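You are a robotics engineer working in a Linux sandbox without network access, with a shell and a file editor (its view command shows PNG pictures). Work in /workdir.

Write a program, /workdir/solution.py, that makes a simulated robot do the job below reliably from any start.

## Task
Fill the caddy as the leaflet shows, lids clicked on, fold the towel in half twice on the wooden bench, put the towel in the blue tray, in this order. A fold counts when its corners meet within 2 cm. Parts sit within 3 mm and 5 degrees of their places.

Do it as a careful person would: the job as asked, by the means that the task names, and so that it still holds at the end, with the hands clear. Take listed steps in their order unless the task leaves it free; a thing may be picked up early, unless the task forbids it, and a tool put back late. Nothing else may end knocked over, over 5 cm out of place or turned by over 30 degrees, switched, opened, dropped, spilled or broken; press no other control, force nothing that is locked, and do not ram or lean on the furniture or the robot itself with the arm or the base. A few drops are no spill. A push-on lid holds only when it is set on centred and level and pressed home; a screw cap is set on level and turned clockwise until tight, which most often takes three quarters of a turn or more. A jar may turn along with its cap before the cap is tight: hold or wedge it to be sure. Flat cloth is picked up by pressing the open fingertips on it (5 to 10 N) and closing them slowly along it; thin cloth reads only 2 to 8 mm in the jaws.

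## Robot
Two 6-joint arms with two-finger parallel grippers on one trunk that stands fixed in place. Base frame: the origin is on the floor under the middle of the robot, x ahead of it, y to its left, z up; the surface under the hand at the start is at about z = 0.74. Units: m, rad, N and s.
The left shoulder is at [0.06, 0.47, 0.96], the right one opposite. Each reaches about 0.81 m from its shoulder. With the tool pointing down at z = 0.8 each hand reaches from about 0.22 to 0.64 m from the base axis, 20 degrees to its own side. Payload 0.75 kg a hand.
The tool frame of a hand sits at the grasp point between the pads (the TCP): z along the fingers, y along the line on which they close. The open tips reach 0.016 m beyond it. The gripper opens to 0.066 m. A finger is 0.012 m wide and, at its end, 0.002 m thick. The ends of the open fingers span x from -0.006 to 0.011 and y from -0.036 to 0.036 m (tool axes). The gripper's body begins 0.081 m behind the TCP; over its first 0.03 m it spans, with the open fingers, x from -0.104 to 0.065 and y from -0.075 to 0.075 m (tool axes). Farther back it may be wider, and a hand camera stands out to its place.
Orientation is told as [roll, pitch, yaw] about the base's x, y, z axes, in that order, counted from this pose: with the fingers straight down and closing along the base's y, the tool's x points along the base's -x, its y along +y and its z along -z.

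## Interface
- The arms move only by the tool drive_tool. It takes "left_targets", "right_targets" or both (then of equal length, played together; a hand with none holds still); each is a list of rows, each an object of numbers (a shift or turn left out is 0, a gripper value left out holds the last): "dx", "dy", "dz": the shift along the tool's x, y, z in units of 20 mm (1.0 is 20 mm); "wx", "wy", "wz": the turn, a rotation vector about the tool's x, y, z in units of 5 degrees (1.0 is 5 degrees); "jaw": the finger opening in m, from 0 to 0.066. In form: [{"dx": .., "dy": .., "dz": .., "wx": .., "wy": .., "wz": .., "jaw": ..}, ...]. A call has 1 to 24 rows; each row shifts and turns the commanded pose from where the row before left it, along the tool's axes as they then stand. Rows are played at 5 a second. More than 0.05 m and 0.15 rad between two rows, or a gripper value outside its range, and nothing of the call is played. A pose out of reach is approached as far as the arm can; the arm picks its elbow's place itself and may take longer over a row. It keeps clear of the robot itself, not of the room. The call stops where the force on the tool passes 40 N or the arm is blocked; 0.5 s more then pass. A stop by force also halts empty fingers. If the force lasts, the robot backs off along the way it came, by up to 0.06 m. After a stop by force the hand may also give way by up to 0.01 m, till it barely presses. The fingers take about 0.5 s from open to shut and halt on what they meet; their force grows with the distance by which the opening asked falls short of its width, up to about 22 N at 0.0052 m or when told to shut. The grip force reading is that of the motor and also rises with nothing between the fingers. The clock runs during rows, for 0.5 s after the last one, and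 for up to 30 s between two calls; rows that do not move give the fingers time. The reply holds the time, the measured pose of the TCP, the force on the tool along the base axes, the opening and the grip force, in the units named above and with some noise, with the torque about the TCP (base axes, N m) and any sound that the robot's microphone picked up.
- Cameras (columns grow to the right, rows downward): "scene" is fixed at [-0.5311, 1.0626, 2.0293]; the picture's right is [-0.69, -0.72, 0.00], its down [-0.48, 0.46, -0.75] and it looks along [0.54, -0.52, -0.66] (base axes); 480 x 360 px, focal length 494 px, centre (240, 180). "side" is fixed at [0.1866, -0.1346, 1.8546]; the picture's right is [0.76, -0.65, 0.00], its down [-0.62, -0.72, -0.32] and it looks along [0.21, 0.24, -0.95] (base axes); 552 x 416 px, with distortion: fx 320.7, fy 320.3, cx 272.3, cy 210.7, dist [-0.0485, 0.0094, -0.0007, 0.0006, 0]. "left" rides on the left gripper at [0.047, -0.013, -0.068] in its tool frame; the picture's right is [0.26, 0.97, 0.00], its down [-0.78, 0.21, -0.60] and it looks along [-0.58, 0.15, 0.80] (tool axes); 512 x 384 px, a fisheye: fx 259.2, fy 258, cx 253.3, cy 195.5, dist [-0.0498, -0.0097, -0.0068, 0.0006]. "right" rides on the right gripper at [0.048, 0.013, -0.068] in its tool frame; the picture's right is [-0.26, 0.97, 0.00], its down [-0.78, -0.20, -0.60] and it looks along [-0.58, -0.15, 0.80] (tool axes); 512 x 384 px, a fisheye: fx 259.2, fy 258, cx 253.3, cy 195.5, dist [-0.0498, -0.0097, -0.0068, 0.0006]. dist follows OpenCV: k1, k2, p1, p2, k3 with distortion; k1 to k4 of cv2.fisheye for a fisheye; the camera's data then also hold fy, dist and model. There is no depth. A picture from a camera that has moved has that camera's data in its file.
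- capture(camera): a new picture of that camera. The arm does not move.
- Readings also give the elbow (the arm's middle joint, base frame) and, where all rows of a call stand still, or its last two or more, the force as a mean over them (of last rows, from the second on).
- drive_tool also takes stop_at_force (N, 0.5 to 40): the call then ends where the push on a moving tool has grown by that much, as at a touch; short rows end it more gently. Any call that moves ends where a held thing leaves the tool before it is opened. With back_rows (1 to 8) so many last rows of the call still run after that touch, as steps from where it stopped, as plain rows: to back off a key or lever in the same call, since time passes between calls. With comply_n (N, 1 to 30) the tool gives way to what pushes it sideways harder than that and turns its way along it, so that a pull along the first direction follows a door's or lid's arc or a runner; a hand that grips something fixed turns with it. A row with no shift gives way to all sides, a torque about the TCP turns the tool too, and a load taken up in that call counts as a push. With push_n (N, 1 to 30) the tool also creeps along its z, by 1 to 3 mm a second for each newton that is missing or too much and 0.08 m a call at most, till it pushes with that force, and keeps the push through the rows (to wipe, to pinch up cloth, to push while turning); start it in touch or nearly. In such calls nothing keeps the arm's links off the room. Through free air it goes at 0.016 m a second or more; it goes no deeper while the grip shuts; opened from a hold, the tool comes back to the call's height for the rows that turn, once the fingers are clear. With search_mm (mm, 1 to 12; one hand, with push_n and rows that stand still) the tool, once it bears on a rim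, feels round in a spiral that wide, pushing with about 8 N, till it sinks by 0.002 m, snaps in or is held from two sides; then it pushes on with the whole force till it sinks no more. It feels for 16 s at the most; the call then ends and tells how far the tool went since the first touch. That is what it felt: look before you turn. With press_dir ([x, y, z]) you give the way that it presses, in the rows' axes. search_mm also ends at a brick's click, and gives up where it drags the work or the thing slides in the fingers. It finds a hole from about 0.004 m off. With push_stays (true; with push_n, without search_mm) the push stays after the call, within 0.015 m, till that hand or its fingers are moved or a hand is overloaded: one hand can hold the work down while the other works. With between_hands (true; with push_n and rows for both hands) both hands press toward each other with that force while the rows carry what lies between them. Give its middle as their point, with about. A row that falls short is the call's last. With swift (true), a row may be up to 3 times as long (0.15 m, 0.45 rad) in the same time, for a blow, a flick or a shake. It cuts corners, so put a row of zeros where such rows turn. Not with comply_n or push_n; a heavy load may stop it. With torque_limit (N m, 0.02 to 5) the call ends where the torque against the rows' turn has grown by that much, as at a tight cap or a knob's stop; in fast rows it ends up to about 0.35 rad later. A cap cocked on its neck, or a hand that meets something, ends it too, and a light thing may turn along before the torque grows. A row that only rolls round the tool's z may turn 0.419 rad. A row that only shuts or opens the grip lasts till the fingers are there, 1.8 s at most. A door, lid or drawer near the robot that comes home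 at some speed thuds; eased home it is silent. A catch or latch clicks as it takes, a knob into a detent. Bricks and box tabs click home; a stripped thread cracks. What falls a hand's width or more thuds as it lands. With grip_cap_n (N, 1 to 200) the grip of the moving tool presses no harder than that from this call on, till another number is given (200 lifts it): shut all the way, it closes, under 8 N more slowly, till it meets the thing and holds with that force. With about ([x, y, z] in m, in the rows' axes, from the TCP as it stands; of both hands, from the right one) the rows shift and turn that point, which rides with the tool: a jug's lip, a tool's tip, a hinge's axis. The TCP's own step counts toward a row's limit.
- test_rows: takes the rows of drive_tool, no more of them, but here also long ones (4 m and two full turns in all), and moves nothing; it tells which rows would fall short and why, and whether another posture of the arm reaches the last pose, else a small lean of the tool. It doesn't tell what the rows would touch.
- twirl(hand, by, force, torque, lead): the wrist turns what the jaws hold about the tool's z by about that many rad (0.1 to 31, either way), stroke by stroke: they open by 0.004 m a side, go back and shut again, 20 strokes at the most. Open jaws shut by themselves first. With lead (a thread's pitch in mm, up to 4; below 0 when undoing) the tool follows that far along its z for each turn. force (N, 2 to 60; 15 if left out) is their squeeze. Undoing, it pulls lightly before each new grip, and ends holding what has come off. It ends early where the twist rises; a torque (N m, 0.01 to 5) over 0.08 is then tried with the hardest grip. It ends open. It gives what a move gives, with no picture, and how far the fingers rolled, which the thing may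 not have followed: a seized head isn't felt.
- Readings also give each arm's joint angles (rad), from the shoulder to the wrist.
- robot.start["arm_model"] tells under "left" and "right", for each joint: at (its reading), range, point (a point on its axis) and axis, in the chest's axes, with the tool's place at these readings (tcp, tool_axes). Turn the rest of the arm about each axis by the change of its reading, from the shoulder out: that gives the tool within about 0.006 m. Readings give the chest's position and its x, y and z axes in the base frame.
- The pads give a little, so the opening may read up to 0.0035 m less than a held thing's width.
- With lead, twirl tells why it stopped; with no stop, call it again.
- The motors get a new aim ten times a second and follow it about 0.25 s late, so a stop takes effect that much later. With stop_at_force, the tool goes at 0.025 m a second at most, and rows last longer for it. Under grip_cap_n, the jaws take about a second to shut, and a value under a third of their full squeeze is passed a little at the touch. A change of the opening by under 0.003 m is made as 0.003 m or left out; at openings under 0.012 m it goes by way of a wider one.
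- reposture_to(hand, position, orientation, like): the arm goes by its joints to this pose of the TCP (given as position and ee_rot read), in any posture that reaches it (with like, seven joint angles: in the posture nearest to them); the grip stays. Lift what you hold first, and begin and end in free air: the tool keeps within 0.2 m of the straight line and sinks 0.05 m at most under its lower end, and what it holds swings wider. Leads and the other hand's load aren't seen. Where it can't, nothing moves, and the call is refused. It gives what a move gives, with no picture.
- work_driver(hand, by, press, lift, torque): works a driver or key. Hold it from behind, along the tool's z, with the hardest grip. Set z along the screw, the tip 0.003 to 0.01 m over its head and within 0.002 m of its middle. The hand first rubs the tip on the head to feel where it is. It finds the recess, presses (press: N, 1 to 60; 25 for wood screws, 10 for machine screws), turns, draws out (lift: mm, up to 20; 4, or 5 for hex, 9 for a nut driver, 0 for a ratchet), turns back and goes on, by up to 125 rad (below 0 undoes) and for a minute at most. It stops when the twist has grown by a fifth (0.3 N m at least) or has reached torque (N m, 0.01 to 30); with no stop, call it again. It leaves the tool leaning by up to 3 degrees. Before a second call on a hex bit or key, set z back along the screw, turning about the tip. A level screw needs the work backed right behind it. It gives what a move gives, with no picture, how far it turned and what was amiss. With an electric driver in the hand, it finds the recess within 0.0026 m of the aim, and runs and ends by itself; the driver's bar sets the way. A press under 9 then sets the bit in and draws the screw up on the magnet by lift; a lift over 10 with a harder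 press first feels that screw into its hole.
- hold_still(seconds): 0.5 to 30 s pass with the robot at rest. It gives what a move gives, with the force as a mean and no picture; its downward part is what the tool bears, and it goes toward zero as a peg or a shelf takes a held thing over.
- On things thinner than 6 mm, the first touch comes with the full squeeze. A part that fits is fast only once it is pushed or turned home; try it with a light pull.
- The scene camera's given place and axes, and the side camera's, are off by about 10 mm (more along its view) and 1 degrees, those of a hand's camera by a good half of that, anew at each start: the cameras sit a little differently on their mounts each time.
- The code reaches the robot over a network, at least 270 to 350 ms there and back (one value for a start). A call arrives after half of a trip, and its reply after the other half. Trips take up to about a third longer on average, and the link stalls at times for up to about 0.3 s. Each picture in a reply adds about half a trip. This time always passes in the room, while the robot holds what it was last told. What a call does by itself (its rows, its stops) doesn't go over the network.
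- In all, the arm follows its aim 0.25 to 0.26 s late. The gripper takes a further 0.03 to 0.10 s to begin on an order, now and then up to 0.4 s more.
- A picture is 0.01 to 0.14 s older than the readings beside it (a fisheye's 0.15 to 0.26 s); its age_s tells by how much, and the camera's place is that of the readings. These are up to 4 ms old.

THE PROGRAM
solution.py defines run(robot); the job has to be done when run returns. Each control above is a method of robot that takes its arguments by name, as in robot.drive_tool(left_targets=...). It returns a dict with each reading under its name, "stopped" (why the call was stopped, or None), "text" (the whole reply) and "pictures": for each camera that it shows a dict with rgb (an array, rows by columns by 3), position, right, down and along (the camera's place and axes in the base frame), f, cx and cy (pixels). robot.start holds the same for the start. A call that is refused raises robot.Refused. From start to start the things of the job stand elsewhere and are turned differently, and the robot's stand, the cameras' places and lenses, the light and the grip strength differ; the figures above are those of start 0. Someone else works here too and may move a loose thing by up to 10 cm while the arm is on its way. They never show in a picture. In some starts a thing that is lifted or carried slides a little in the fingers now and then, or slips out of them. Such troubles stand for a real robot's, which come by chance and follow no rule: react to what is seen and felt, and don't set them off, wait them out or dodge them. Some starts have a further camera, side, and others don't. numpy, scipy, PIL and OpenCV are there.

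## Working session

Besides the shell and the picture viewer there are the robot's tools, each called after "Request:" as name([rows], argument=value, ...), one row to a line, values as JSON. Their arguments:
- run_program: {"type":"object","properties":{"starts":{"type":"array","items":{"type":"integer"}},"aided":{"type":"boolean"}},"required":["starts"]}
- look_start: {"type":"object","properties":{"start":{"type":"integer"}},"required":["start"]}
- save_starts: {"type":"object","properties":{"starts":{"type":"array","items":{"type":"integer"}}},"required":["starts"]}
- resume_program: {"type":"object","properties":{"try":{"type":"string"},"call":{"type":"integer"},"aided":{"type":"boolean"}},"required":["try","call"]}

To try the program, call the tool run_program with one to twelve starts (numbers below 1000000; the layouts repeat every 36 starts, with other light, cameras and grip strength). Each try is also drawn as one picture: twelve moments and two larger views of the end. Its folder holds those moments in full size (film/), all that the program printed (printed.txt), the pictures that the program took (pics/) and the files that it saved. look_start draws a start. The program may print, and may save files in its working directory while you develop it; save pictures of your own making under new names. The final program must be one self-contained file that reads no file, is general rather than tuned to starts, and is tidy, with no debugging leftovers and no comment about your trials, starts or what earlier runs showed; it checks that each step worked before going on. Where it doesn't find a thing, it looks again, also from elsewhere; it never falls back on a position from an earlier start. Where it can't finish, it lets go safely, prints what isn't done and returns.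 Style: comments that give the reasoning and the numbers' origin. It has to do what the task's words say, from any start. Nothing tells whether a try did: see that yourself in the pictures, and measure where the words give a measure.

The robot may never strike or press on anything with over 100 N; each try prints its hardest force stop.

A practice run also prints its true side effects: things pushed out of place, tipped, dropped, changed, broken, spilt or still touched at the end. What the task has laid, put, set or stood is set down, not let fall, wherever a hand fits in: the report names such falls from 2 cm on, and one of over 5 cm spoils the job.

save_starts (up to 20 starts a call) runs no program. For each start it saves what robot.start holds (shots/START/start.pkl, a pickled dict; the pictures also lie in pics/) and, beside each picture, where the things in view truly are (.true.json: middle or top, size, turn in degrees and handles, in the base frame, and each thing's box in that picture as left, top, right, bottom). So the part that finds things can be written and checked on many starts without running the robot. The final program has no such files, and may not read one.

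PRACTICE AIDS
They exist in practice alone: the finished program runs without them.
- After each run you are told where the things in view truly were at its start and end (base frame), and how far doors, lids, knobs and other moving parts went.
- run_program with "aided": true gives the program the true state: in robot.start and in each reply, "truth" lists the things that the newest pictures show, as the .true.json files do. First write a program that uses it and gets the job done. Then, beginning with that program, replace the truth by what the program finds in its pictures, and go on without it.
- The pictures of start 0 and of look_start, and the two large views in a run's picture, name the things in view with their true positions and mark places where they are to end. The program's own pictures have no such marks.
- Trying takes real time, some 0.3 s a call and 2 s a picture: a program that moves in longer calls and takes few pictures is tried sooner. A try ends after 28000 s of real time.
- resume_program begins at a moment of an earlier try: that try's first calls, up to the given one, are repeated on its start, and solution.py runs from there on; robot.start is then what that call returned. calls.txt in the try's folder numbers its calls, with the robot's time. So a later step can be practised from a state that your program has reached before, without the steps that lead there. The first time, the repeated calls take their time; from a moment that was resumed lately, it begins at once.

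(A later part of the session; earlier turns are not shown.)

```bash
cd /workdir && cat dev/fin.py; python dev/fin.py 84 96 2>&1 | tail -70; cat src/f_cloth.py src/g_towel.py
```

```text
import sys,re,glob,os,numpy as np,itertools
R=[]
for d in sorted(glob.glob('/workdir/runs/*')):
    name=d.split('/')[-1]
    if not int(sys.argv[1])<=int(name[:3])<=int(sys.argv[2]) or not os.path.exists(d+'/out.txt'): continue
    t=open(d+'/out.txt').read(); C={m[1]:np.array(eval(m[2])) for m in re.finditer(r'\] (.*) corners (\[\[.*\]\]) top (\S+)',t)}
    if 'in tray' not in C or 'fold 2' not in C: continue
    v=re.search(r'VAR (.*)',t); s=f"{name[-4:]} {v[1] if v else '':8s}"
    for k in('fold 2','held','across','in tray'):
        c=C[k]; o=c[:2].mean(0)-c[2:].mean(0); sp=max(np.linalg.norm(a-b) for a,b in itertools.combinations(c,2))
        s+=f" | {k} {o[0]:4.0f},{o[1]:4.0f} 01:{(c[0]-c[1])[0]:3d},{(c[0]-c[1])[1]:3d} 32:{(c[3]-c[2])[0]:3d},{(c[3]-c[2])[1]:3d} S{sp:3.0f}"
    so=re.search(r'seen outer (\[.*\]|False)',t)
    print(s,so[1] if so else '')
Traceback (most recent call last):
  File "/workdir/dev/fin.py", line 10, in <module>
    c=C[k]; o=c[:2].mean(0)-c[2:].mean(0); sp=max(np.linalg.norm(a-b) for a,b in itertools.combinations(c,2))
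      ~^^^
KeyError: 'held'


# ---------------------------------------------------------------- handling cloth

AHEAD, LEFT = np.eye(3)[:2]


def tips_at(point, axes):
    """The pose that has the fingertips at this point."""
    return point - axes[:, 2] * TIP, axes


def holding(arm, tips, axes):
    """The pose that has the fingertips at this point, leaned as little as the arm's reach allows."""
    return tips_at(tips, arm.leaned(tips + UP * TIP, axes))


def holds_cloth(*arms):
    return all(arm.opening > 0.0008 for arm in arms)    # a layer reads 1 mm


def carry_cloth(rig, paths):
    if not rig.play(paths):
        raise Trouble('an arm was stopped while it carried the towel')
    if not holds_cloth(*paths):
        raise Trouble('the towel slipped out of the fingers')


def release_cloth(rig, arms, opening=0.024, way=None):
    """Opens a little, so that the fingers don't spread the cloth, and draws them out along their length or that way."""
    rig.grip(arms, [opening] * 3)
    rig.play({arm: arm.path((arm.goal[0] + either(way, -arm.goal[1][:, 2]) * 0.06, None), step=0.012, rest=0)
              for arm in arms})


def pinch(rig, arms, pose, width, push):
    """Presses the open fingertips down with so many newtons and shuts them slowly.

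    pose(arm, height, jaw) is the hand's pose with the tips that far over the bench and that far apart.
    True if every hand has cloth after a short lift; else they let go.
    """
    def sink(height, step):
        return {arm: arm.path(pose(arm, height, width), step=step, jaw=width) for arm in arms}

    def row(arm, jaw, force):
        return *pose(arm, ground[arm], jaw), jaw, force

    ground = dict.fromkeys(arms, 0.0)
    if (rig.play(sink(0.02, 0.015)) and rig.play(sink(0.016, 0.01))
            and rig.play({arm: rows[:-1] + [row(arm, width, max(3.0, push / 2))] * 2 for arm, rows in sink(0, 0.005).items()},
                         free=False)):
        # The cloth's thickness and the height's error are now in the reading: push on from there.
        ground = {arm: arm.position[2] - arm.goal[0][2] for arm in arms}
        rig.play({arm: [row(arm, width, push)] for arm in arms}, free=False)
        if len(arms)==1: show(rig,arms[0],'touch'); log_towel(rig,'touch')  #D
        jaws = [*np.arange(width - 0.0035, 0, -0.0035), 0, 0, 0]    # smaller steps than 3 mm are left out
        for _ in range(3):      # cloth that shifts between the pads can stop the call
            if rig.play({arm: [row(arm, jaw, push) for jaw in jaws] for arm in arms}, free=False):
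                break
            jaws = [jaw for jaw in jaws if jaw < max(arm.opening for arm in arms)] + [0]
        if len(arms)==1: show(rig,arms[0],'shut'); log_towel(rig,'shut')  #D
        rig.play({arm: [row(arm, 0, push / 2)] + arm.path(pose(arm, ground[arm] + 0.02, 0), step=0.007) for arm in arms})
        print('pinched',[arm.opening for arm in arms])  #D
        if holds_cloth(*arms):
            return True
        rig.play({arm: arm.path(pose(arm, 0.008, 0), step=0.01) for arm in arms})
    release_cloth(rig, arms)
    return False


# ---------------------------------------------------------------- folding the towel

TRIES = 3
PACKET = np.array([0.16, 0.225])    # the towel folded twice; the second fold's loop takes up some length
INSET = {'left': 0.031, 'right': 0.025}     # from a hand to the towel's end; the left one keeps off the caddy
# Ways to take the folded towel: the jaws' width, and how far outside its loop the lower tip starts and how far inside
# it ends. The first shifts the layers least; the later ones reach farther over the loop, which a flat one needs.
SCOOPS = [(0.036, 0.018, 0.031), (0.036, 0.013, 0.028), (0.040, 0.009, 0.025), (0.048, 0.009, 0.028)]
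OFF_MIDDLE = 0.036      # it is taken so much nearer its crease, where the loop is taller and its layers lie closer
TO_CORNER = np.array([0.136, 0.031])    # from the tips to the corner that trails from them (the pleat takes 24 mm)
# The right fingertips' way for the second fold, counted from its end: towards the hem, along the crease and up
# (mm), then the hand's turn, its lean to the hem and its slope (degrees). It stays within half the crease's length
# of the crease's middle, so the lying half is never tugged. It swings out over the hem, so the corners trail and
# aren't tucked under, and it rises by no more than 45 degrees, as the two layers part once they hang free.
# The hand turns and slopes as the crease does, or the cloth would have to wrinkle to make up the difference.
SWING = [(62, -338, 132, -65, 0, 12), (114, -285, 139, -35, 0, 22), (140, -230, 137, -10, 0, 28),
         (151, -178, 124, 10, 5, 30), (145, -121, 105, 30, 10, 30), (128, -77, 84, 45, 15, 28), (97, -43, 65, 59, 20, 24)]
# Two stops on its last stretch: the pose, where the trailing corner lies then in a fold that comes out true
# (mm from the lying corner, as measured), and what share of a miss along each side the hand makes up for.
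SWING_STOPS = [((60, -18, 45, 73, 22, 18), (53, -57), (0.0, 0.35)), ((28, -4, 32, 82, 25, 12), (28, -24), (0.9, 0.9))]


def touches_leaflet(views, towel):
    """Whether white paper shows right behind the towel's far edge, where otherwise there is bare wood."""
    strip = Patch(towel.middle + towel.ways[0] * (TOWEL[0] / 2 + 0.008), towel.bearing, (0.008, TOWEL[1] - 0.02))
    votes = np.clip(sum(view.at(strip.grid(0.002), cloth_evidence(view)) for view in views), -1, 1).mean(0)
    return (votes > 0).sum() * 0.002 > 0.02


def find_towel_and_tray(rig):
    """The spread towel lies in the middle of the bench and the tray on its right, give or take 0.15 m.

    Returns both, and whether the leaflet may be standing on the towel.
    """
    for shift in ((0, 0, 0), (0.03, 0.06, 0.05), (0, -0.05, 0.08)):
        views = survey(rig, shift)
        towel = find_patch(views, cloth_evidence, Patch(rig.bench + [-0.08, 0, 0.002], 0, TOWEL), 0.14, 15 * DEG)
        tray = find_patch(views[1::2], tray_evidence,
                          Patch(at_height(rig.bench - [0.14, 0.365, 0], TRAY_RIM), 0, TRAY), 0.16, 30 * DEG)
        if towel and tray:
            return towel, tray, touches_leaflet(views, towel)
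    raise Trouble(f"the {'tray' if towel else 'towel'} is nowhere to be seen")


def find_from_above(rig, what, evidence, guess, slack):
    """Finds a patch with the right hand's camera, from ever higher up. Returns it and the view."""
    right = rig.right
    for height, wider in ((0.93, 0.0), (1.0, 0.06), (1.07, 0.12)):
        # From beside its near half, the camera sees it between and behind the fingers.
        rig.move(right, holding(right, at_height(guess.middle - AHEAD * 0.05, height), TOOL_DOWN), jaw=OPEN, rest=2)
        rig.robot.tag=what  #D
        view = rig.look(right)
        patch = find_patch([view], evidence, guess, slack + wider, (12 + 150 * wider) * DEG)
        if patch:
            return patch, view
    raise Trouble(f'the {what} is nowhere to be seen')


def crease_axes(arm, bearing):
    """The fingers close along the towel's short side; the left hand leans away from the caddy beside it."""
    return tool_axes(bearing - 90 * DEG, 15 * DEG if arm.side > 0 else 0.0, bearing + 90 * DEG)


def pinch_midline(rig, towel):
    """Takes the towel halfway along both short sides. Returns the two points, or None."""
    ahead, across = towel.ways
    points = {arm: towel.middle + across * arm.side * (TOWEL[1] / 2 - INSET[arm.name]) for arm in rig.arms}
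    axes = {arm: crease_axes(arm, towel.bearing) for arm in rig.arms}
    width = 0.044   # the cloth rises into a pleat of 40 mm; the rest lets the tips be a few millimetres off
    # From high up a hand sees both long edges; from low down it sees to the millimetre where it is on the checks.
    # The hands turn by way of straight ahead, as the other way round ends at the wrist's stop.
    rig.play({arm: arm.path(*(holding(arm, at_height(points[arm], 0.97), facing)
                              for facing in (TOOL_DOWN, tool_axes(towel.bearing - 90 * DEG))), rest=2)
              for arm in rig.arms})
    rig.robot.tag='high'  #D
    high = {arm: rig.look(arm) for arm in rig.arms}
    there = find_patch(list(high.values()), cloth_evidence, towel, 0.06, 3 * DEG)
    if there is None or np.linalg.norm(there.middle - towel.middle) > 0.025:     # it has been moved
        return None
    middles = {arm: halfway(high[arm], points[arm], ahead, TOWEL[0]) for arm in rig.arms}
    if all(middle is None for middle in middles.values()):
        return None
    # 1.5 mm short of the midline, as the tips creep outward by that much when they press.
    points = {arm: either(middles[arm], points[arm]) - ahead * 0.0015 for arm in rig.arms}
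    rig.play({arm: arm.path(holding(arm, at_height(points[arm], 0.815), axes[arm]), jaw=width, rest=2)
              for arm in rig.arms})
    rig.robot.tag='low'  #D
    for arm in rig.arms:
        low, outward, inset = rig.look(arm), across * arm.side, INSET[arm.name]
        point = either(same_spot(high[arm], points[arm], low), points[arm])
        points[arm] = point + outward * (either(cloth_end(low, point, outward, inset, 0.02), inset) - inset)
    taken = pinch(rig, rig.arms, lambda arm, height, _: tips_at(at_height(points[arm], BENCH_Z + height), axes[arm]),
                  width, 9.0)
    return points if taken else None


def crease_place(towel, tray, caddy):
    """The middle of the first fold: level with the tray, no nearer than the hands can lean, and with
    room for a finger between the towel's ends and the tray and the caddy, as far as these leave any."""
    right = tray.grid(0.01)[..., 1].max() + 0.03 + TOWEL[1] / 2
    left = surfaces([caddy])[:, 1].min() - 0.02 - TOWEL[1] / 2
    y = np.clip(towel.middle[1], right, left) if right < left else max(0.4 * left + 0.6 * right, right - 0.012)
    return np.array([np.clip(tray.middle[0] - 0.078, 0.31, 0.375), y, BENCH_Z])


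def first_fold(rig, caddy):
    """Lifts the towel by its midline, so that the halves hang together, and lays it down with the crease nearest.

    Both hands keep their hold. Returns where their tips are and the tray.
    """
    for _ in range(TRIES):
        towel, tray, pinned = find_towel_and_tray(rig)
        log_towel(rig,'start')  #D
        points = pinch_midline(rig, towel)
        if points:
            break
        rig.play({arm: arm.path(holding(arm, at_height(arm.goal[0], 0.97), TOOL_DOWN)) for arm in rig.arms})
    else:
        raise Trouble('the towel cannot be picked up')
    half = np.linalg.norm(points[rig.left] - points[rig.right]) / 2 - 0.002     # a little slack
    ends = {arm: crease_place(towel, tray, caddy) + LEFT * arm.side * half for arm in rig.arms}

    def pose(arm, back, height, lean=0.0):
        # The left hand, which lets go first, leans so that its pleat falls away from the cloth.
        lean *= DEG if arm is rig.left else 0
        return holding(arm, ends[arm] + [back, 0, height], turn(-LEFT * lean) @ crease_axes(arm, 0.0))

    print('pinned',pinned)  #D
    if pinned:      # Lifted at once, it would take the leaflet along. Drawn flat, it comes free within 0.08 m.
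        points = {arm: at_height(point - AHEAD * 0.09, BENCH_Z + 0.016) for arm, point in points.items()}
        carry_cloth(rig, {arm: arm.path(holding(arm, points[arm], crease_axes(arm, towel.bearing)), step=0.005, rest=2)
                          for arm in rig.arms})
    # It hangs 0.14 m from the tips.
    carry_cloth(rig, {arm: arm.path(holding(arm, at_height(points[arm], 0.905), crease_axes(arm, towel.bearing)),
                                    step=0.015, rest=0) for arm in rig.arms})
    carry_cloth(rig, {arm: arm.path(pose(arm, 0.20, 0.17), step=0.015, rest=6) for arm in rig.arms})
    # The hem first meets the bench at a shallow angle, so that both layers trail the same way;
    # then the hands sink no faster than they draw, which keeps the cloth from piling up.
    paths = {}
    for arm in rig.arms:
        stops = [arm.goal, pose(arm, 0.11, 0.115), pose(arm, 0.05, 0.045, 10), pose(arm, 0, 0.012, 25)]
        rows = [row for a, b, count in zip(stops, stops[1:], (8, 11, 5)) for row in between(a, b, count, 0.0)]
        paths[arm] = rows + rows[-1:] * 5
    carry_cloth(rig, paths)
    log_towel(rig,'fold 1')  #D
    return ends, tray


def draw_aside(rig, ends, tray):
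    """Draws the folded towel along until the right hand can reach its left end, where the left hand then lets go.

    The right end rises clear of the tray. Returns where the left hand held it.
    """
    left, right = rig.arms
    span = np.linalg.norm(ends[left] - ends[right])
    # The second fold comes half a span from the left hand, and wants room for a tilted hand beside the tray.
    y = min(ends[left][1], tray.grid(0.01)[..., 1].max() + 0.08 + span / 2, 0.085)
    count = max(8, int((ends[left][1] - y) / 0.012))
    paths = {left: [], right: []}
    for share in np.arange(1, count + 1) / count:
        point, height = ends[left] + LEFT * (y - ends[left][1]) * share, 0.012 + 0.098 * min(1, 2 * share)
        apart = math.sqrt(span ** 2 - height ** 2) - 0.11 * height      # the crease sags, so it spans less
        paths[left].append((*holding(left, point + UP * 0.012, left.goal[1]), 0.0))
        paths[right].append((*holding(right, point + [0, -apart, height], crease_axes(right, 0.0)), 0.0))
    carry_cloth(rig, paths)
    release_cloth(rig, [left])
    return point


def watch_corner(rig, held):
    """Puts the left hand where it sees the hem and leaves room for the right one.

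    Returns the lying half's outer corner and the bearing of its short side.
    """
    left = rig.left
    rig.move(left, holding(left, held + [0.03, 0.07, 0.16], tool_axes(-45 * DEG)), jaw=OPEN, rest=0)
    # From over the corner, with the fingers shut, neither they nor the right hand hide the hem.
    for offset, slack in (((0.14, 0.12, 0.18), 0.05), ((0.11, 0.14, 0.24), 0.12)):
        rig.move(left, holding(left, held + offset, tool_axes(-25 * DEG, 20 * DEG, -90 * DEG)), jaw=0.0, rest=2)
        rig.robot.tag='static'  #D
        view = rig.look(left)
        corner = cloth_corner(view, held + [TO_CORNER[0], 0.02, 0], 0.0, slack)
        if corner is not None:
            near, far = (cloth_end(view, corner - LEFT * back, AHEAD, 0.0, 0.045) for back in (0.02, 0.13))
            bearing = 0.0 if near is None or far is None else math.atan2(far - near, 0.11)
            return either(cloth_corner(view, corner, bearing, 0.01), corner), bearing
    raise Trouble("the towel's corner is nowhere to be seen")


def second_fold(rig, held):
    """The right hand, which still has the crease, brings its end over onto the other, watched by the left one.

    Returns the folded towel and whether its corners were seen to meet.
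    """
    left, right = rig.arms
    corner, bearing = watch_corner(rig, held)
    C=log_towel(rig,'drawn'); print('seen static',((corner-C[2:].mean(0))[:2]*1000).round(),'bearing %.1f'%(bearing/DEG))  #D
    ways = about_z(bearing).T[:2]
    lying = Patch(corner - PACKET / 2 @ ways, bearing, PACKET)
    corner = corner + ways[1] * 0.003       # on its way to the tray the top half falls back by about 10 mm

    def pose(ahead, across, height, yaw, lean, slope):
        tips = at_height(corner + (np.array([ahead, across]) / 1000 - TO_CORNER + shift) @ ways, BENCH_Z + height / 1000)
        yaw = bearing + yaw * DEG
        return holding(right, tips, turn(np.cross(along(yaw), UP) * slope * DEG) @ tool_axes(yaw, lean * DEG, yaw - 90 * DEG))

    def swing(*stops, step=0.012):
        for stop in stops:      # with a halt at each, in which the cloth comes to rest
            carry_cloth(rig, {right: right.path(pose(*stop), step=step, rest=2)})

    stops = SWING
    for attempt in range(TRIES):
        shift = np.zeros(2)
        for stop, expected, share in SWING_STOPS:
            swing(*stops, stop)
            stops, expected = [], np.array(expected) / 1000
            C=log_towel(rig,'p4' if share[0]==0 else 'p5')  #D
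            # The top half turns by twice the angle by which the fold is still askew.
            seen = cloth_corner(rig.look(left), corner + expected @ ways, bearing - stop[0] / 200, 0.06, lying)
            miss = None if seen is None else ways @ (seen - corner) - expected
            if miss is not None:
                # Drawn towards the robot, the corner also swings to the left, by 0.6 of that.
                made_up = miss * share
                shift += np.clip([-made_up[0], -made_up[1] - 0.6 * made_up[0]], (-0.015, -0.008), (0.015, 0.025))
            print('seen',seen is not None and (((seen-C[:2].mean(0))[:2]*1000).round(),(miss*1000).round()),(shift*1000).round())  #D
        # Cloth cannot be pushed back, and a wrinkle in the hem drops out only when it is lifted again.
        true = miss is not None and abs(miss[0]) < 0.028 and -0.035 < miss[1] + 0.6 * miss[0] < 0.018
        if true or attempt == TRIES - 1:
            break
        stops = SWING[:1:-1] + SWING[1:]
    # The tips stay high until they are there, or they would drag the lying half along.
    for height in (28, 15):
        swing((0, 0, height, 90, 25, 5), step=0.008)
        log_towel(rig,'p6' if height==28 else 'p7'); show(rig,right)  #D
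    release_cloth(rig, [right], way=unit(UP + 0.15 * ways[0]))     # cloth that hangs on a finger isn't drawn back then
    rig.robot.tag='laid'  #D
    outer = cloth_corner(rig.look(left), corner, bearing, 0.04)
    print('seen outer',outer is not None and ((outer-corner)[:2]*1000).round(),true)  #D
    rig.move(left, (np.array([0.36, 0.30, 1.0]), TOOL_DOWN), jaw=OPEN)
    return lying, true and outer is not None and np.linalg.norm(outer - corner) < 0.02


def scoop_loop(rig, packet, point, tray, width, gap, depth):
    """Takes the folded towel by the loop of its second fold, which holds all four layers together.

    The hand is tilted, so that the lower tip gets under the loop. The upper one lands near the loop's edge and rolls
    it inward: the bottom layer is then the taut one, and the others ride on it instead of being drawn off it.
    Returns the point held and the tilt, or None.
    """
    right = rig.right
    ahead, across = packet.ways
    # At the rim's height the lower finger stands out by 14 mm, and 1 mm more for each degree of tilt.
    room = (point - tray.middle) @ tray.ways[1] - TRAY[1] / 2 - gap - 0.008
    tilt = np.clip((room - 0.014) / 0.001, 0, 30) * DEG
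    axes = right.leaned(point + across * depth + UP * TIP, tool_axes(packet.bearing, tilt, packet.bearing + 90 * DEG), ahead)

    def pose(_, height, jaw):   # the lower tip slides along the bench while the upper one comes down
        lower = point + across * (depth - (gap + depth) * jaw / width) + UP * height
        return tips_at(lower + axes[:, 1] * jaw / 2, axes)

    # Opened wider, the fingers don't hide the loop's edge, which bulges 8 mm over the bench.
    rig.move(right, pose(right, 0.06, width), pose(right, 0.036, width), step=0.02, jaw=width + 0.014, rest=2)
    rig.robot.tag='hover'  #D
    end = cloth_end(rig.look(right), point + UP * 0.008, -across, 0.0, 0.03, shaded=True)
    print('scoop room %.3f %.0f'%(room,tilt/DEG),end)  #D
    if end is None:
        return None
    point = point - across * end
    return (point, tilt) if pinch(rig, [right], pose, width, 2.0) else None


def put_in_tray(rig, packet, tray):
    """Draws the towel over the tray's rim by its last fold. Hanging free, its layers would fan out."""
    right = rig.right
    for scoop in SCOOPS:
        tray, _ = find_from_above(rig, 'tray', tray_evidence, tray, 0.11)
        packet, view = find_from_above(rig, 'folded towel', cloth_evidence, packet, 0.05)
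        if scoop==SCOOPS[0]: log_towel(rig,'fold 2')  #D
        across = packet.ways[1]
        loop, open_end = (packet.middle + way * either(cloth_end(view, at_height(packet.middle, BENCH_Z + height), way,
                                                                 PACKET[1] / 2), PACKET[1] / 2)
                          for way, height in ((-across, 0.018), (across, 0.003)))
        taken = scoop_loop(rig, packet, at_height(loop - packet.ways[0] * OFF_MIDDLE, BENCH_Z), tray, *scoop)
        if taken:
            break
    else:
        raise Trouble('the folded towel cannot be picked up')
    (loop, tilt), held = taken, right.goal[0] + right.goal[1][:, 2] * TIP
    print('four jaw',right.opening)  #D
    # The towel's middle starts OFF_MIDDLE beside the hand's line and swings about halfway onto it.
    line = tray.middle + tray.ways[0] * np.clip((held - tray.middle) @ tray.ways[0], -0.025, -0.015)

    def tips(point, z, bearing=tray.bearing, tilt=tilt):
        return holding(right, at_height(point, z), tool_axes(bearing, tilt, bearing + 90 * DEG))

    # The open end has to drop in clear of the left wall, which is 0.103 m from the middle. The hand holds the towel
    # 0.019 m inside its loop, and the last corner lags by up to 0.038 m, as the towel is drawn out and askew.
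    end = 0.103 - 0.038 + 0.019 - (open_end - loop) @ across
    log_towel(rig,'held'); print('end',end)  #D
    carry_cloth(rig, {right: right.path(tips(held - across * 0.015, 0.79, packet.bearing),
                                        tips(held - across * 0.06, 0.84, packet.bearing),
                                        tips(line + tray.ways[1] * 0.02, 0.84),
                                        tips(line + tray.ways[1] * end, TRAY_RIM + 0.02), step=0.012)})
    log_towel(rig,'across')  #D
    # The towel is a little longer than the tray is wide, so the loop is brought back, well over the right wall's
    # rim, and set down inside it.
    rig.move(right, tips(line - tray.ways[1] * 0.085, TRAY_RIM + 0.028, tilt=10 * DEG),
             tips(line - tray.ways[1] * 0.078, TRAY_FLOOR + 0.022, tilt=5 * DEG), step=0.008)
    release_cloth(rig, [right], 0.02)
    tray, view = find_from_above(rig, 'tray', tray_or_cloth_evidence, tray, 0.02)
    log_towel(rig,'in tray')  #D
    if not lies_in(view, tray):
        raise Trouble("the towel doesn't lie wholly in the tray")
```

```bash
cd /workdir && sed -i "s/if 'in tray' not in C or 'fold 2' not in C: continue/if any(k not in C for k in ('in tray','fold 2','held','across')): continue/" dev/fin.py && python dev/fin.py 84 96 2>&1 | tail -75 | cut -c1-200
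```

```text
2025          | fold 2    6,  -3 01:  1, -2 32: -4, -4 S 10 | held    4,  -3 01:  1, -1 32: -4, -5 S  9 | across    6,  -9 01:  6, -5 32: -2, -3 S 16 | in tray    6,  -9 01:  6, -6 32: -3, -2 S 16 [ 5
2026          | fold 2   -2,   2 01:  2,  5 32:  0, -7 S 10 | held    2,  -5 01: 10, -9 32:  0, -7 S 15 | across    8, -10 01: 23,-20 32:  1, -7 S 31 | in tray    8, -10 01: 23,-20 32:  1, -7 S 31 [-1
2029          | fold 2    2,  -2 01:  1, 11 32: -1, -6 S 11 | held    2,  -1 01:  1, 10 32: -1, -6 S 10 | across    0,   4 01: -1,  8 32:  1, -6 S 12 | in tray    0,   4 01: -1,  8 32:  0, -5 S 12 [ 1
2031          | fold 2    0,   4 01:  0, -1 32: -1, -8 S  9 | held    1,   2 01: -1, -3 32: -1, -7 S  8 | across   -5,   0 01: -1, -3 32:  3, -8 S 10 | in tray   -4,   0 01: -1, -3 32:  2, -8 S  9 [-1
2033          | fold 2    1,   0 01: -2,  3 32:  0, -6 S  8 | held    2,  -1 01: -1,  0 32:  0, -6 S  6 | across    4,   0 01:  3, -6 32:  1, -7 S  9 | in tray    4,   0 01:  3, -5 32:  0, -7 S  9 [ 0
2036          | fold 2    1,   4 01:  2, -2 32:  2, -8 S 10 | held    0,   3 01:  1, -3 32:  1, -7 S  9 | across   -0,   2 01:  3, -3 32:  4, -6 S  9 | in tray    0,   2 01:  3, -4 32:  3, -7 S 10 [ 1
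2039          | fold 2   -2,  -1 01: -2,  3 32:  4, -1 S  8 | held   -2,   0 01: -2,  3 32:  4, -1 S  8 | across   -2,   6 01: -1,  3 32:  4, -2 S 12 | in tray   -2,   6 01: -2,  3 32:  3, -2 S 12 [-1
2040          | fold 2   -0,   2 01:  2, -3 32: -1, -7 S  9 | held   -0,   2 01:  1, -3 32: -2, -6 S  8 | across   -3,   1 01:  1, -1 32:  1, -7 S  8 | in tray   -4,   2 01:  0, -1 32:  1, -6 S  8 [-1
2041          | fold 2    2,   1 01:  1, -2 32: -1, -6 S  7 | held    2,  -1 01:  0, -4 32: -1, -6 S  8 | across   -2,  -4 01:  4, -5 32:  1, -5 S 10 | in tray   -2,  -4 01:  3, -6 32:  2, -6 S 11 [ 1
2044          | fold 2    0,   4 01: 16,  0 32:-10,  0 S 16 | held    0,   4 01: 16,  1 32:-10, -1 S 16 | across    8,   0 01: 28, -4 32:-11, -1 S 29 | in tray    8,   0 01: 28, -5 32:-11, -1 S 29 [ 2
2047          | fold 2   -2,   5 01:  0, -3 32: -1, -7 S 11 | held   -2,   2 01:  1, -5 32: -2, -7 S  9 | across    4, -10 01: 13,-16 32:  0, -4 S 22 | in tray    4, -10 01: 13,-16 32:  0, -4 S 23 [-1
2048          | fold 2   -0,   4 01:  0,  1 32:  1, -6 S  9 | held    0,   4 01:  0,  0 32:  2, -7 S  9 | across   -1,   7 01:  0,  1 32:  2, -7 S 12 | in tray    6,  11 01:  1,  4 32: -3,-10 S 20 [ 0
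2052 0.032    | fold 2    4,  -1 01:  3, -5 32:  0, -7 S  9 | held    3,  -1 01:  2, -5 32:  0, -7 S  9 | across    1,  -0 01:  4, -2 32:  4, -5 S  7 | in tray    2,   0 01:  3, -1 32:  4, -6 S  7 [ 2
2053 0.046    | fold 2   -1,   4 01:  1, -1 32: -1, -6 S  8 | held   -4,   2 01:  0, -2 32: -1, -7 S  9 | across    4, -12 01: 10, -9 32:  1, -1 S 20 | in tray    4, -12 01: 11, -8 32:  1, -1 S 20 [-1
2054 0.032    | fold 2    3,   1 01:  3, -3 32: -1, -7 S  7 | held    3,   1 01:  3, -3 32: -1, -7 S  7 | across    2,   3 01:  2, -1 32:  3, -5 S  7 | in tray    2,   4 01:  2, -1 32:  3, -6 S  8 [ 2
2056 0.032    | fold 2    2,  -0 01: -3,  8 32:  0, -7 S 11 | held    2,  -2 01: -3,  4 32:  0, -7 S  9 | across    4,  -9 01: -1,  0 32:  2, -4 S 14 | in tray    3,  -9 01:  0,  1 32:  2, -3 S 13 [ 2
2057 0.046    | fold 2    2,   6 01:  1,  2 32: -3, -7 S 12 | held    2,   5 01:  1,  1 32: -3, -7 S 12 | across    9,   6 01:  9, -1 32: -1, -7 S 17 | in tray   10,   6 01: 10, -2 32: -1, -7 S 17 [ 1
2058 0.032    | fold 2   -1,   0 01:  1, -4 32: -1, -7 S  7 | held   -1,  -0 01: -1, -4 32: -1, -7 S  8 | across    0,  -6 01:  6, -5 32:  3, -5 S 13 | in tray    0,  -6 01:  6, -5 32:  3, -4 S 13 [-1
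2059 0.046    | fold 2   -4,   6 01:  1, -1 32:  1, -8 S 11 | held   -4,   6 01:  1, -1 32:  1, -8 S 12 | across   -0,  -8 01:  2, -3 32:  5, -5 S 13 | in tray   -0,  -8 01:  2, -3 32:  5, -5 S 13 [-2
2060 0.032    | fold 2    0,   2 01: -3,  3 32:  0, -6 S  8 | held    0,   0 01: -3,  2 32:  0, -6 S  6 | across    1, -10 01: -2, -2 32:  2, -3 S 14 | in tray    1, -10 01: -2, -2 32:  2, -3 S 14 [ 0
2061 0.046    | fold 2    0,   4 01: 11,  0 32: -5, -7 S 11 | held    0,   4 01: 12, -1 32: -4, -8 S 12 | across    2,   3 01: 13,  2 32:  0, -6 S 13 | in tray    1,   3 01: 13,  2 32:  1, -6 S 13 [ 3
2062 0.032    | fold 2   -3,   8 01:  5,  1 32: -1,-10 S 15 | held   -3,   8 01:  5,  1 32: -1,-10 S 14 | across    4,   6 01: 18,  0 32:  4, -7 S 18 | in tray    4,   5 01: 19,  1 32:  4, -7 S 19 [-1
2064 (0.02, 0.032) | fold 2   -4,   6 01:  1, -3 32: -3, -7 S 12 | held   -4,   6 01:  1, -2 32: -3, -7 S 12 | across   -6,   8 01:  0, -2 32: -1, -5 S 13 | in tray   -6,   8 01:  0, -1 32:  0, -6 S 1
2065 (0.015, 0.029) | fold 2    2,   0 01: -1, -1 32: -1, -7 S  7 | held    1,  -0 01: -1, -2 32: -1, -7 S  7 | across    2,  -7 01:  2, -2 32:  2,  0 S 10 | in tray    2,  -8 01:  3, -3 32:  2, -2 S 
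2066 (0.02, 0.032) | fold 2    0,   0 01:  1,  1 32: -2, -6 S  7 | held    0,   0 01:  1,  2 32: -2, -6 S  7 | across   -2,   2 01:  2, -1 32:  1, -6 S  7 | in tray   -2,   2 01:  2, -1 32:  1, -6 S  
2067 (0.015, 0.029) | fold 2   -3,   4 01: 20,  8 32: -6, -6 S 22 | held   -2,   4 01: 20,  6 32: -6, -5 S 21 | across    2,   1 01: 29,  6 32: -3, -6 S 30 | in tray    2,   1 01: 29,  6 32: -3, -6 S 
2068 (0.02, 0.032) | fold 2   -1,  -1 01:  0, -5 32:  2, -7 S 11 | held   -1,  -0 01: -1, -4 32:  1, -7 S 10 | across    0, -10 01:  1, -4 32:  6,  0 S 15 | in tray    0, -10 01:  1, -4 32:  6, -2 S 1
2069 (0.015, 0.029) | fold 2    0,   2 01:  1, -3 32:  1, -8 S  9 | held    0,   1 01:  1, -4 32:  1, -8 S  9 | across   -0, -10 01:  1, -3 32:  2, -4 S 15 | in tray    0, -10 01:  1, -4 32:  3, -4 S 
2070 (0.02, 0.032) | fold 2    2,   2 01:  3, -3 32: -1, -6 S  7 | held    2,   0 01:  3, -3 32: -1, -6 S  6 | across    2,  -6 01:  5, -4 32: -1,  1 S 10 | in tray    2,  -6 01:  6, -4 32: -1,  1 S 1
2071 (0.015, 0.029) | fold 2    3,   1 01: -2,  5 32: -2, -7 S 10 | held    2,   0 01: -2,  4 32: -3, -6 S  8 | across   -2,  -1 01: -3,  0 32:  1, -4 S  8 | in tray   -2,  -0 01: -3,  0 32:  1, -3 S 
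2072 (0.02, 0.032) | fold 2    2,   0 01:  0,  0 32:  0, -7 S  7 | held    2,   0 01:  1,  0 32: -1, -7 S  7 | across    0,   5 01: -1,  0 32:  3, -8 S 10 | in tray    0,   4 01:  0,  0 32:  2, -7 S  
2073 (0.015, 0.029) | fold 2   -3,   6 01:  0,  0 32:  0, -8 S 12 | held   -4,   6 01: -1,  0 32:  0, -8 S 12 | across   -3,  -4 01: -1,  0 32:  3, -7 S  9 | in tray   -3,  -4 01: -1, -1 32:  3, -6 S 
2074 (0.02, 0.032) | fold 2    3,   0 01:  0, -5 32: -2, -7 S 13 | held    4,   0 01: -1, -5 32: -2, -7 S 13 | across    2,   3 01: -1, -2 32:  1, -6 S 14 | in tray    3,   2 01:  0, -2 32:  0, -6 S 1
2075 (0.015, 0.029) | fold 2   -0,  -0 01: -1,  0 32:  4, -3 S  9 | held   -0,  -2 01: -2,  0 32:  3, -3 S  8 | across    4, -12 01:  1, -3 32:  4,  0 S 16 | in tray    4, -12 01:  1, -3 32:  4, -1 S 
2076          | fold 2   -6,   8 01:  3, -5 32:  0, -7 S 17 | held   -6,   8 01:  3, -4 32:  0, -6 S 16 | across   -9,  -6 01: 14,-11 32:  6,  0 S 20 | in tray   -8,  -6 01: 15,-11 32:  6, -1 S 21 [-2
2077          | fold 2    1,  -2 01:  0,  0 32:  0, -7 S 12 | held    1,  -2 01:  0, -2 32:  0, -7 S 12 | across    5, -14 01:  1, -3 32:  3, -6 S 23 | in tray    5, -15 01:  1, -2 32:  3, -6 S 23 [-1
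2078          | fold 2    2,   2 01:  0,  2 32: -2, -6 S  9 | held    2,   2 01:  0,  2 32: -2, -6 S  9 | across    1,   4 01:  0,  0 32:  0, -7 S 10 | in tray    1,   4 01:  0,  0 32:  0, -7 S 10 [ 1
2079          | fold 2   -8,   2 01: 16, -3 32:  2, -3 S 18 | held   -8,   2 01: 15, -2 32:  2, -3 S 18 | across   -2,   4 01: 18,  1 32:  3, -3 S 18 | in tray   -2,   4 01: 19,  1 32:  2, -3 S 19 [0.
2080          | fold 2  -10,  10 01: 14,-11 32:  1, -4 S 25 | held  -10,  10 01: 13,-13 32:  1, -5 S 26 | across  -10,  -2 01: 23,-13 32:  3, -1 S 26 | in tray  -10,  -2 01: 23,-13 32:  3, -1 S 26 [-0
2081          | fold 2    1,   2 01:  7,-10 32: -3, -7 S 12 | held    0,   2 01:  7,-10 32: -3, -7 S 12 | across    0,   5 01:  7, -7 32: -2, -7 S 13 | in tray    1,   4 01:  7, -7 32: -3, -8 S 13 [0.
2082          | fold 2  -12,   7 01:-20, -5 32:  2,-17 S 42 | held  -15,   5 01:-25, -9 32:  1,-17 S 46 | across  -20,  -8 01:-22,-30 32: 10,-13 S 48 | in tray  -12,  -7 01: -5,-27 32: 10,-13 S 43 [-1
2083          | fold 2    1,   4 01: -7,  5 32: -5,-10 S 13 | held    2,   5 01: -7,  5 32: -6, -9 S 13 | across    4,   6 01: -3,  2 32: -3,-11 S 13 | in tray    4,   6 01: -3,  1 32: -4,-11 S 13 [-2
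2084          | fold 2    0,   4 01: -1,  1 32:  0, -7 S 10 | held    0,   4 01: -1,  1 32:  0, -7 S 10 | across   -0,   6 01: -1,  0 32:  2, -7 S 12 | in tray    0,   6 01: -1,  1 32:  2, -8 S 13 [ 0
2085          | fold 2   -4,   4 01:  1, -2 32:  0, -8 S 11 | held   -4,   3 01:  1, -4 32:  0, -8 S 11 | across   -2, -12 01:  6, -6 32:  3, -5 S 18 | in tray   -2, -10 01:  5, -6 32:  3, -5 S 17 [-1
2086          | fold 2  -10, -26 01: 13, 76 32: -1, -8 S 77 | held  -12, -24 01: 21, 75 32: -2, -8 S 78 | across   10, -32 01: 23, 68 32:  2, -7 S 72 | in tray   11, -32 01: 22, 68 32:  2, -7 S 72 [-3
2087          | fold 2   -2,   4 01:  4,  2 32: -2, -7 S 10 | held   -2,   3 01:  3,  1 32: -3, -7 S  9 | across    0,  -7 01: 12,-12 32:  1, -2 S 17 | in tray    0,  -8 01: 12,-12 32:  0, -3 S 17 [-1
2088 -0.002   | fold 2   -2,   2 01:  8, -8 32:  1, -8 S 12 | held   -2,   2 01:  6, -8 32:  1, -8 S 12 | across   -2,   1 01: 10, -7 32:  1, -5 S 12 | in tray   -3,   2 01:  9, -7 32:  1, -4 S 12 [ 0
2089 -0.004   | fold 2    4,   4 01:  2, -6 32:  1,-11 S 13 | held    2,   4 01:  2, -6 32:  1,-11 S 13 | across    8,   6 01: 11, -3 32:  4, -8 S 16 | in tray    8,   6 01: 10, -3 32:  3, -9 S 16 [ 2
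2090 -0.002   | fold 2    0,   2 01:  2, -2 32:  0, -7 S  8 | held   -0,   1 01:  1, -3 32:  0, -7 S  7 | across   -2,  -9 01:  5, -5 32:  6, -1 S 14 | in tray   -1,  -9 01:  6, -6 32:  6, -2 S 14 [-0
2091 -0.004   | fold 2   -4,   4 01:  2, -6 32: -1, -8 S 12 | held   -3,   4 01:  1, -7 32: -1, -8 S 12 | across   -6,  -5 01:  2, -3 32:  1, -1 S 10 | in tray   -6,  -5 01:  1, -3 32:  0, -1 S 10 [-1
2092 -0.002   | fold 2    4,   2 01: -1,  6 32:  0, -7 S 10 | held    3,   0 01: -2,  5 32:  0, -6 S  9 | across    9,  -4 01: 15,-15 32:  3, -4 S 23 | in tray    9,  -4 01: 15,-14 32:  3, -5 S 23 [ 1
2093 -0.004   | fold 2    0,   2 01:  5, -5 32:  0, -6 S  9 | held    0,   2 01:  4, -5 32:  0, -6 S 10 | across   -4,  -4 01: 11, -8 32:  4, -4 S 14 | in tray   -4,  -4 01: 12, -9 32:  4, -4 S 15 [ 1
2094 -0.002   | fold 2   -3,   5 01:  2, -1 32:  0, -7 S 10 | held   -3,   4 01:  1, -4 32: -1, -7 S 10 | across   -6,  -4 01: 12, -7 32:  4,  0 S 15 | in tray   -6,  -5 01: 12,-10 32:  5,  0 S 16 [-2
2095 -0.004   | fold 2    2,   4 01:  0,  0 32: -1, -7 S 10 | held    2,   4 01:  0,  0 32: -2, -6 S 10 | across    5,   0 01: 14, -9 32:  4, -7 S 17 | in tray    5,   0 01: 14, -8 32:  4, -7 S 16 [-0
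2096 -0.002   | fold 2   -0,   0 01: -6,  8 32:  1, -6 S 12 | held   -0,  -1 01: -6,  6 32:  1, -6 S 11 | across    0,  -8 01: -5,  0 32:  5, -5 S 13 | in tray   -1,  -8 01: -6,  1 32:  4, -5 S 12 [ 0
2097 -0.004   | fold 2    1,   4 01:  0,  1 32: -2, -6 S 10 | held    2,   6 01:  1,  1 32: -2, -6 S 11 | across    0,   6 01:  2, -2 32:  1, -5 S 10 | in tray    1,   6 01:  3, -2 32:  1, -5 S 11 [ 1
2098 -0.002   | fold 2    0,   6 01:  1, -2 32:  1, -7 S 11 | held   -0,   2 01:  2, -6 32:  1, -7 S 10 | across    3,  -2 01: 16,-14 32:  4, -6 S 21 | in tray    4,  -2 01: 16,-14 32:  5, -6 S 21 [-0
2099 -0.004   | fold 2    2, -24 01: -3, 74 32:  1,-18 S 75 | held    2, -25 01: -2, 74 32:  2,-18 S 75 | across   11, -25 01:-15, 61 32:  7,-11 S 65 | in tray   12, -24 01:-17, 61 32:  6,-12 S 66 [-2
2100 0.036    | fold 2   -0,   6 01:  2, -1 32: -1, -6 S 10 | held   -0,   6 01:  2, -1 32: -1, -6 S 10 | across   -3,   8 01:  1,  0 32:  1, -5 S 11 | in tray   -3,   6 01:  1,  0 32:  1, -5 S 10 [-0
2101 0.048    | fold 2    4,  -2 01: -2, 10 32: -1, -7 S 11 | held    4,  -3 01: -2,  7 32: -1, -7 S 11 | across    4,  -6 01: -1,  0 32:  1,  0 S 10 | in tray    4,  -6 01:  0, -1 32:  1,  0 S 10 [ 1
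2102 0.036    | fold 2    2,   1 01: -3,  6 32:  1, -6 S  9 | held    2,  -1 01: -2,  2 32:  1, -6 S  7 | across    1,  -8 01:  5, -5 32:  3, -1 S 13 | in tray    0,  -8 01:  5, -4 32:  3, -1 S 11 [ 2
2103 0.048    | fold 2   -2,   8 01:  4, -6 32:  0, -7 S 15 | held   -3,   8 01:  2, -7 32:  0, -7 S 16 | across   -8,  -6 01:  8, -5 32:  7,  0 S 17 | in tray   -8,  -6 01:  7, -6 32:  6, -2 S 16 [-2
2104 0.036    | fold 2   -3,   8 01: 13,  1 32: -1,-10 S 16 | held   -3,   8 01: 14,  1 32: -2,-10 S 16 | across    2,   6 01: 21,  2 32:  2, -9 S 21 | in tray    3,   6 01: 22,  1 32:  2, -9 S 22 [ 1
2105 0.048    | fold 2   -4,   0 01: -4, 26 32:  1, -8 S 26 | held   -4,   1 01: -2, 26 32:  0, -8 S 26 | across    0,  -3 01: -3, 17 32:  3, -3 S 17 | in tray   -0,  -2 01: -4, 18 32:  3, -3 S 18 [-2
2106 0.036    | fold 2   -3,   4 01:  4, -1 32:  0, -6 S  9 | held   -4,   2 01:  3, -3 32:  0, -6 S  9 | across   -3,  -3 01:  7, -6 32: -1,  0 S  9 | in tray   -3,  -3 01:  6, -7 32:  0,  1 S  9 [-0
2108 0.036    | fold 2    2,   6 01:  0,  3 32:  1, -8 S 13 | held    3,   6 01: -1,  3 32:  1, -8 S 13 | across    2,   6 01:  0,  1 32:  3, -6 S 12 | in tray    2,   6 01: -1,  2 32:  3, -7 S 13 [ 3
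2109 0.048    | fold 2   -1,   6 01:  3, -3 32: -1, -7 S 12 | held   -1,   6 01:  3, -3 32: -1, -8 S 12 | across   -4,   2 01:  5, -5 32:  5, -6 S 13 | in tray   -4,   4 01:  6, -3 32:  5, -6 S 13 [-0
2110 0.036    | fold 2    2,   6 01:  0,  4 32:  0, -7 S 14 | held    2,   6 01:  0,  4 32:  0, -7 S 14 | across    2,   8 01:  0,  1 32:  2, -7 S 13 | in tray    2,   8 01:  0,  1 32:  2, -7 S 13 [ 2
2111 0.048    | fold 2    2,   1 01: -2, -1 32:  4, -1 S  7 | held    1,   0 01: -3, -1 32:  3, -1 S  7 | across    4, -10 01: -2, -3 32:  4,  2 S 14 | in tray    4, -11 01: -1, -3 32:  4,  1 S 14 [ 2
```

```bash
cd /workdir && tail -22 runs/093_start2098/out.txt 2>/dev/null | cut -c1-260 || ls runs | grep 2098; ls -la runs/*2098/; cat dev/sol_tw.py; cat src/e_clothsee.py
```

```text
total 18636
drwxr-xr-x   4 agent agent     4096 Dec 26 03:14 .
drwxr-xr-x 559 agent agent    20480 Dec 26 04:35 ..
-rw-r--r--   1 agent agent     2024 Jan  1  1970 calls.txt
drwxr-xr-x   2 agent agent     4096 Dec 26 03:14 film
-rw-r--r--   1 agent agent  1429178 Jan  1  1970 film.png
-rw-r--r--   1 agent agent 17601477 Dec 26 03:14 log.pkl
-rw-r--r--   1 agent agent     3753 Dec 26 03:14 out.txt
drwxr-xr-x   2 agent agent     4096 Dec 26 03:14 pics
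-rw-r--r--   1 agent agent        0 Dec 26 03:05 printed.txt
-rw-r--r--   1 agent agent      563 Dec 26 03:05 solution.py
exec(open('/workdir/dev/x.py').read())
def run(robot):
    sp=Spy(robot)
    try:
        exec(open('/workdir/dev/var.py').read(),globals())
        rig=Rig(sp); t=sp.thing('topping caddy')
        caddy=Caddy(at_height(t[0]['centre'],.74),about_z((t[0]['yaw']+90)*DEG))
        try:
            ends,tray=first_fold(rig,caddy)
            packet,true=second_fold(rig,draw_aside(rig,ends,tray))
            put_in_tray(rig,packet,tray); print('DONE',true,sp.last['t'])
        except Trouble as e: print('STOP',e); log_towel(rig,'trouble')
    finally: sp.save()


# ---------------------------------------------------------------- seeing the towel and the tray

TOWEL = np.array([0.32, 0.46])      # spread out, along x and y
TRAY = np.array([0.286, 0.216])     # outside of its rim
TRAY_RIM, TRAY_FLOOR = 0.77, 0.745


class Patch:
    """A level rectangle: its middle, the bearing of its first side, and its size."""

    def __init__(self, middle, bearing, size):
        self.middle, self.bearing, self.size = middle, bearing, np.array(size)
        self.ways = np.array([along(bearing), along(bearing + 90 * DEG)])

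    def grid(self, step):
        first, second = (np.arange(-round(side / step / 2), round(side / step / 2) + 1) * step for side in self.size)
        return self.middle + first[:, None, None] * self.ways[0] + second[:, None] * self.ways[1]

    def holds(self, points, margin):
        return (np.abs((points - self.middle) @ self.ways.T) < self.size / 2 + margin).all(-1)


def tray_evidence(view):
    """1 where the view shows the tray's blue, -1 elsewhere. Overexposed, it still has 0.7 and the towel 0.5 at most."""
    red, blue, _ = np.moveaxis(view.tint, -1, 0)
    return np.where((blue - red > 0.68) & (blue > 0.48), 1.0, -1.0)


def cloth_evidence(view, level=0.17):
    """1 where the view shows cloth, whose white and red are bluer than wood by over that level; -1 on wood or the tray."""
    red, blue, light = np.moveaxis(view.tint, -1, 0)
    telling = (light > -1.1) | ((light > -2.0) & (blue < -0.25))    # wood in deep shadow is all the yellower
    evidence = np.where(telling, np.clip((blue - level) / 0.1, -1, 1), 0)
    return np.where(tray_evidence(view) > 0, -1, evidence)


def tray_or_cloth_evidence(view):
    return np.maximum(tray_evidence(view), cloth_evidence(view))


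def find_patch(views, evidence, guess, slack, swing):
    """The rectangle near the guess that is best filled with the evidence and best framed by its lack."""
    step, frame = 0.003, 5
    images = [evidence(view) for view in views]
    inner = tuple(np.round(guess.size[::-1] / step).astype(int) // 2 * 2 + 1)
    outer = tuple(side + 2 * frame for side in inner)
    best = None
    for bearing in guess.bearing + np.arange(-swing, swing + 1e-6, 1.5 * DEG):
        points = Patch(guess.middle, bearing, guess.size + 2 * (slack + frame * step)).grid(step)
        votes = np.clip(sum(view.at(points, image) for view, image in zip(views, images)), -1, 1)
        inside, whole = (cv2.boxFilter(votes, -1, box, normalize=False, borderType=cv2.BORDER_CONSTANT)
                         for box in (inner, outer))
        filled = inside / np.prod(inner)
        score = filled - 0.5 * (whole - inside) / (np.prod(outer) - np.prod(inner))
        cell = np.unravel_index(np.argmax(score), score.shape)
        if best is None or score[cell] > best[0]:
            best = score[cell], filled[cell], Patch(points[cell], bearing, guess.size)
    return best[2] if best[1] > 0.45 else None


def cloth_end(view, point, way, expected, slack=0.035, shaded=False):
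    """How far the cloth reaches from the point along that way; None unless its edge shows against the ground.

    A shaded edge, which faces the bench, takes on some of the wood's colour and stands out half as much.
    """
    level, least = (0.08, 0.35) if shaded else (0.17, 0.6)
    reach = np.arange(expected - slack, expected + slack, 0.001)
    points = point + reach[:, None, None] * way + np.linspace(-0.012, 0.012, 9)[:, None] * np.cross(UP, way)
    profile = view.at(points, cloth_evidence(view, level)).mean(1)
    drop = np.convolve(profile, np.repeat([-1, 1], 8) / 16, 'valid')     # over 8 mm on either side
    if drop.max() < least:
        return None
    return reach[np.argmax(drop) + 8] - 0.0005


def halfway(view, point, way, length):
    """The point moved along that way to halfway between the cloth's two edges; None if neither shows."""
    ahead, behind = (cloth_end(view, point, sign * way, length / 2) for sign in (1, -1))
    shifts = [sign * (end - length / 2) for sign, end in ((1, ahead), (-1, behind)) if end is not None]
    return point + way * np.mean(shifts) if shifts else None


def same_spot(far_view, point, near_view):
    """Where the near view shows the bit of cloth that the far view shows at this point, by its checks.

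    The checks repeat every 40 mm, so the search stays within 16 mm.
    """
    span, size = 16, 0.11
    pattern = []
    for view, side in ((far_view, size), (near_view, size + span / 500)):
        points = Patch(point, 0.0, (side, side)).grid(0.001)
        cloth = view.at(points, cloth_evidence(view)) > 0.5
        if cloth.mean() < 0.15:
            return None
        red = np.minimum(view.at(points, view.tint[..., 0]), 0.35)
        pattern.append(np.where(cloth, red - red[cloth].mean(), 0).astype(np.float32))
    match = cv2.matchTemplate(pattern[1], pattern[0], cv2.TM_CCORR_NORMED)
    cell = np.array(np.unravel_index(np.argmax(match), match.shape))
    same_spot.debug = match.max(), cell - span  #D
    if match.max() < 0.25 or np.abs(cell - span).max() == span:
        return None
    return point + np.r_[cell - span, 0] / 1000


def cloth_corner(view, guess, bearing, slack, covered=None):
    """The cloth's corner near the guess that points between this bearing and its left; None if none shows.

    Cloth within the patch covered doesn't count, as it may belong to a layer below.
    """
    inner, outer = 22, 10   # mm of cloth within the corner and of wood round it
    points = Patch(at_height(guess, BENCH_Z + 0.002), bearing, [2 * (slack + inner / 1000)] * 2).grid(0.001)
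    votes = view.at(points, cloth_evidence(view))
    if covered is not None:
        votes = np.where(covered.holds(points, 0.004), np.minimum(votes, 0), votes)
    beyond = np.mgrid[-inner:inner + 1, -inner:inner + 1].max(0)
    inside, ring = beyond <= 0, (beyond > 0) & (beyond <= outer)
    kernel = (inside / inside.sum() - ring / ring.sum()) / 2
    score = cv2.matchTemplate(votes.astype(np.float32), kernel.astype(np.float32), cv2.TM_CCORR)
    row, column = np.unravel_index(np.argmax(score), score.shape)
    cloth_corner.q = score.max()  #D
    return points[row + inner, column + inner] if score.max() > 0.6 else None     # a straight edge scores 0.55


def lies_in(view, tray):
    """Whether cloth shows in the tray, and next to none round it. Bunched up, it shows 0.55 to 0.75 of its area."""
    points = Patch(tray.middle, tray.bearing, tray.size + 0.08).grid(0.002)
    cloth = view.at(points, cloth_evidence(view)) > 0.5
    inside = tray.holds(points, 0.012)      # what stands up against a wall shows beyond it
    print('in tray',cloth[inside].sum()*0.002**2/(TOWEL.prod()/4),cloth[~inside].sum()/cloth[inside].sum())  #D
    return cloth[inside].sum() * 0.002 ** 2 > 0.45 * TOWEL.prod() / 4 and cloth[~inside].sum() < 0.1 * cloth[inside].sum()
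```

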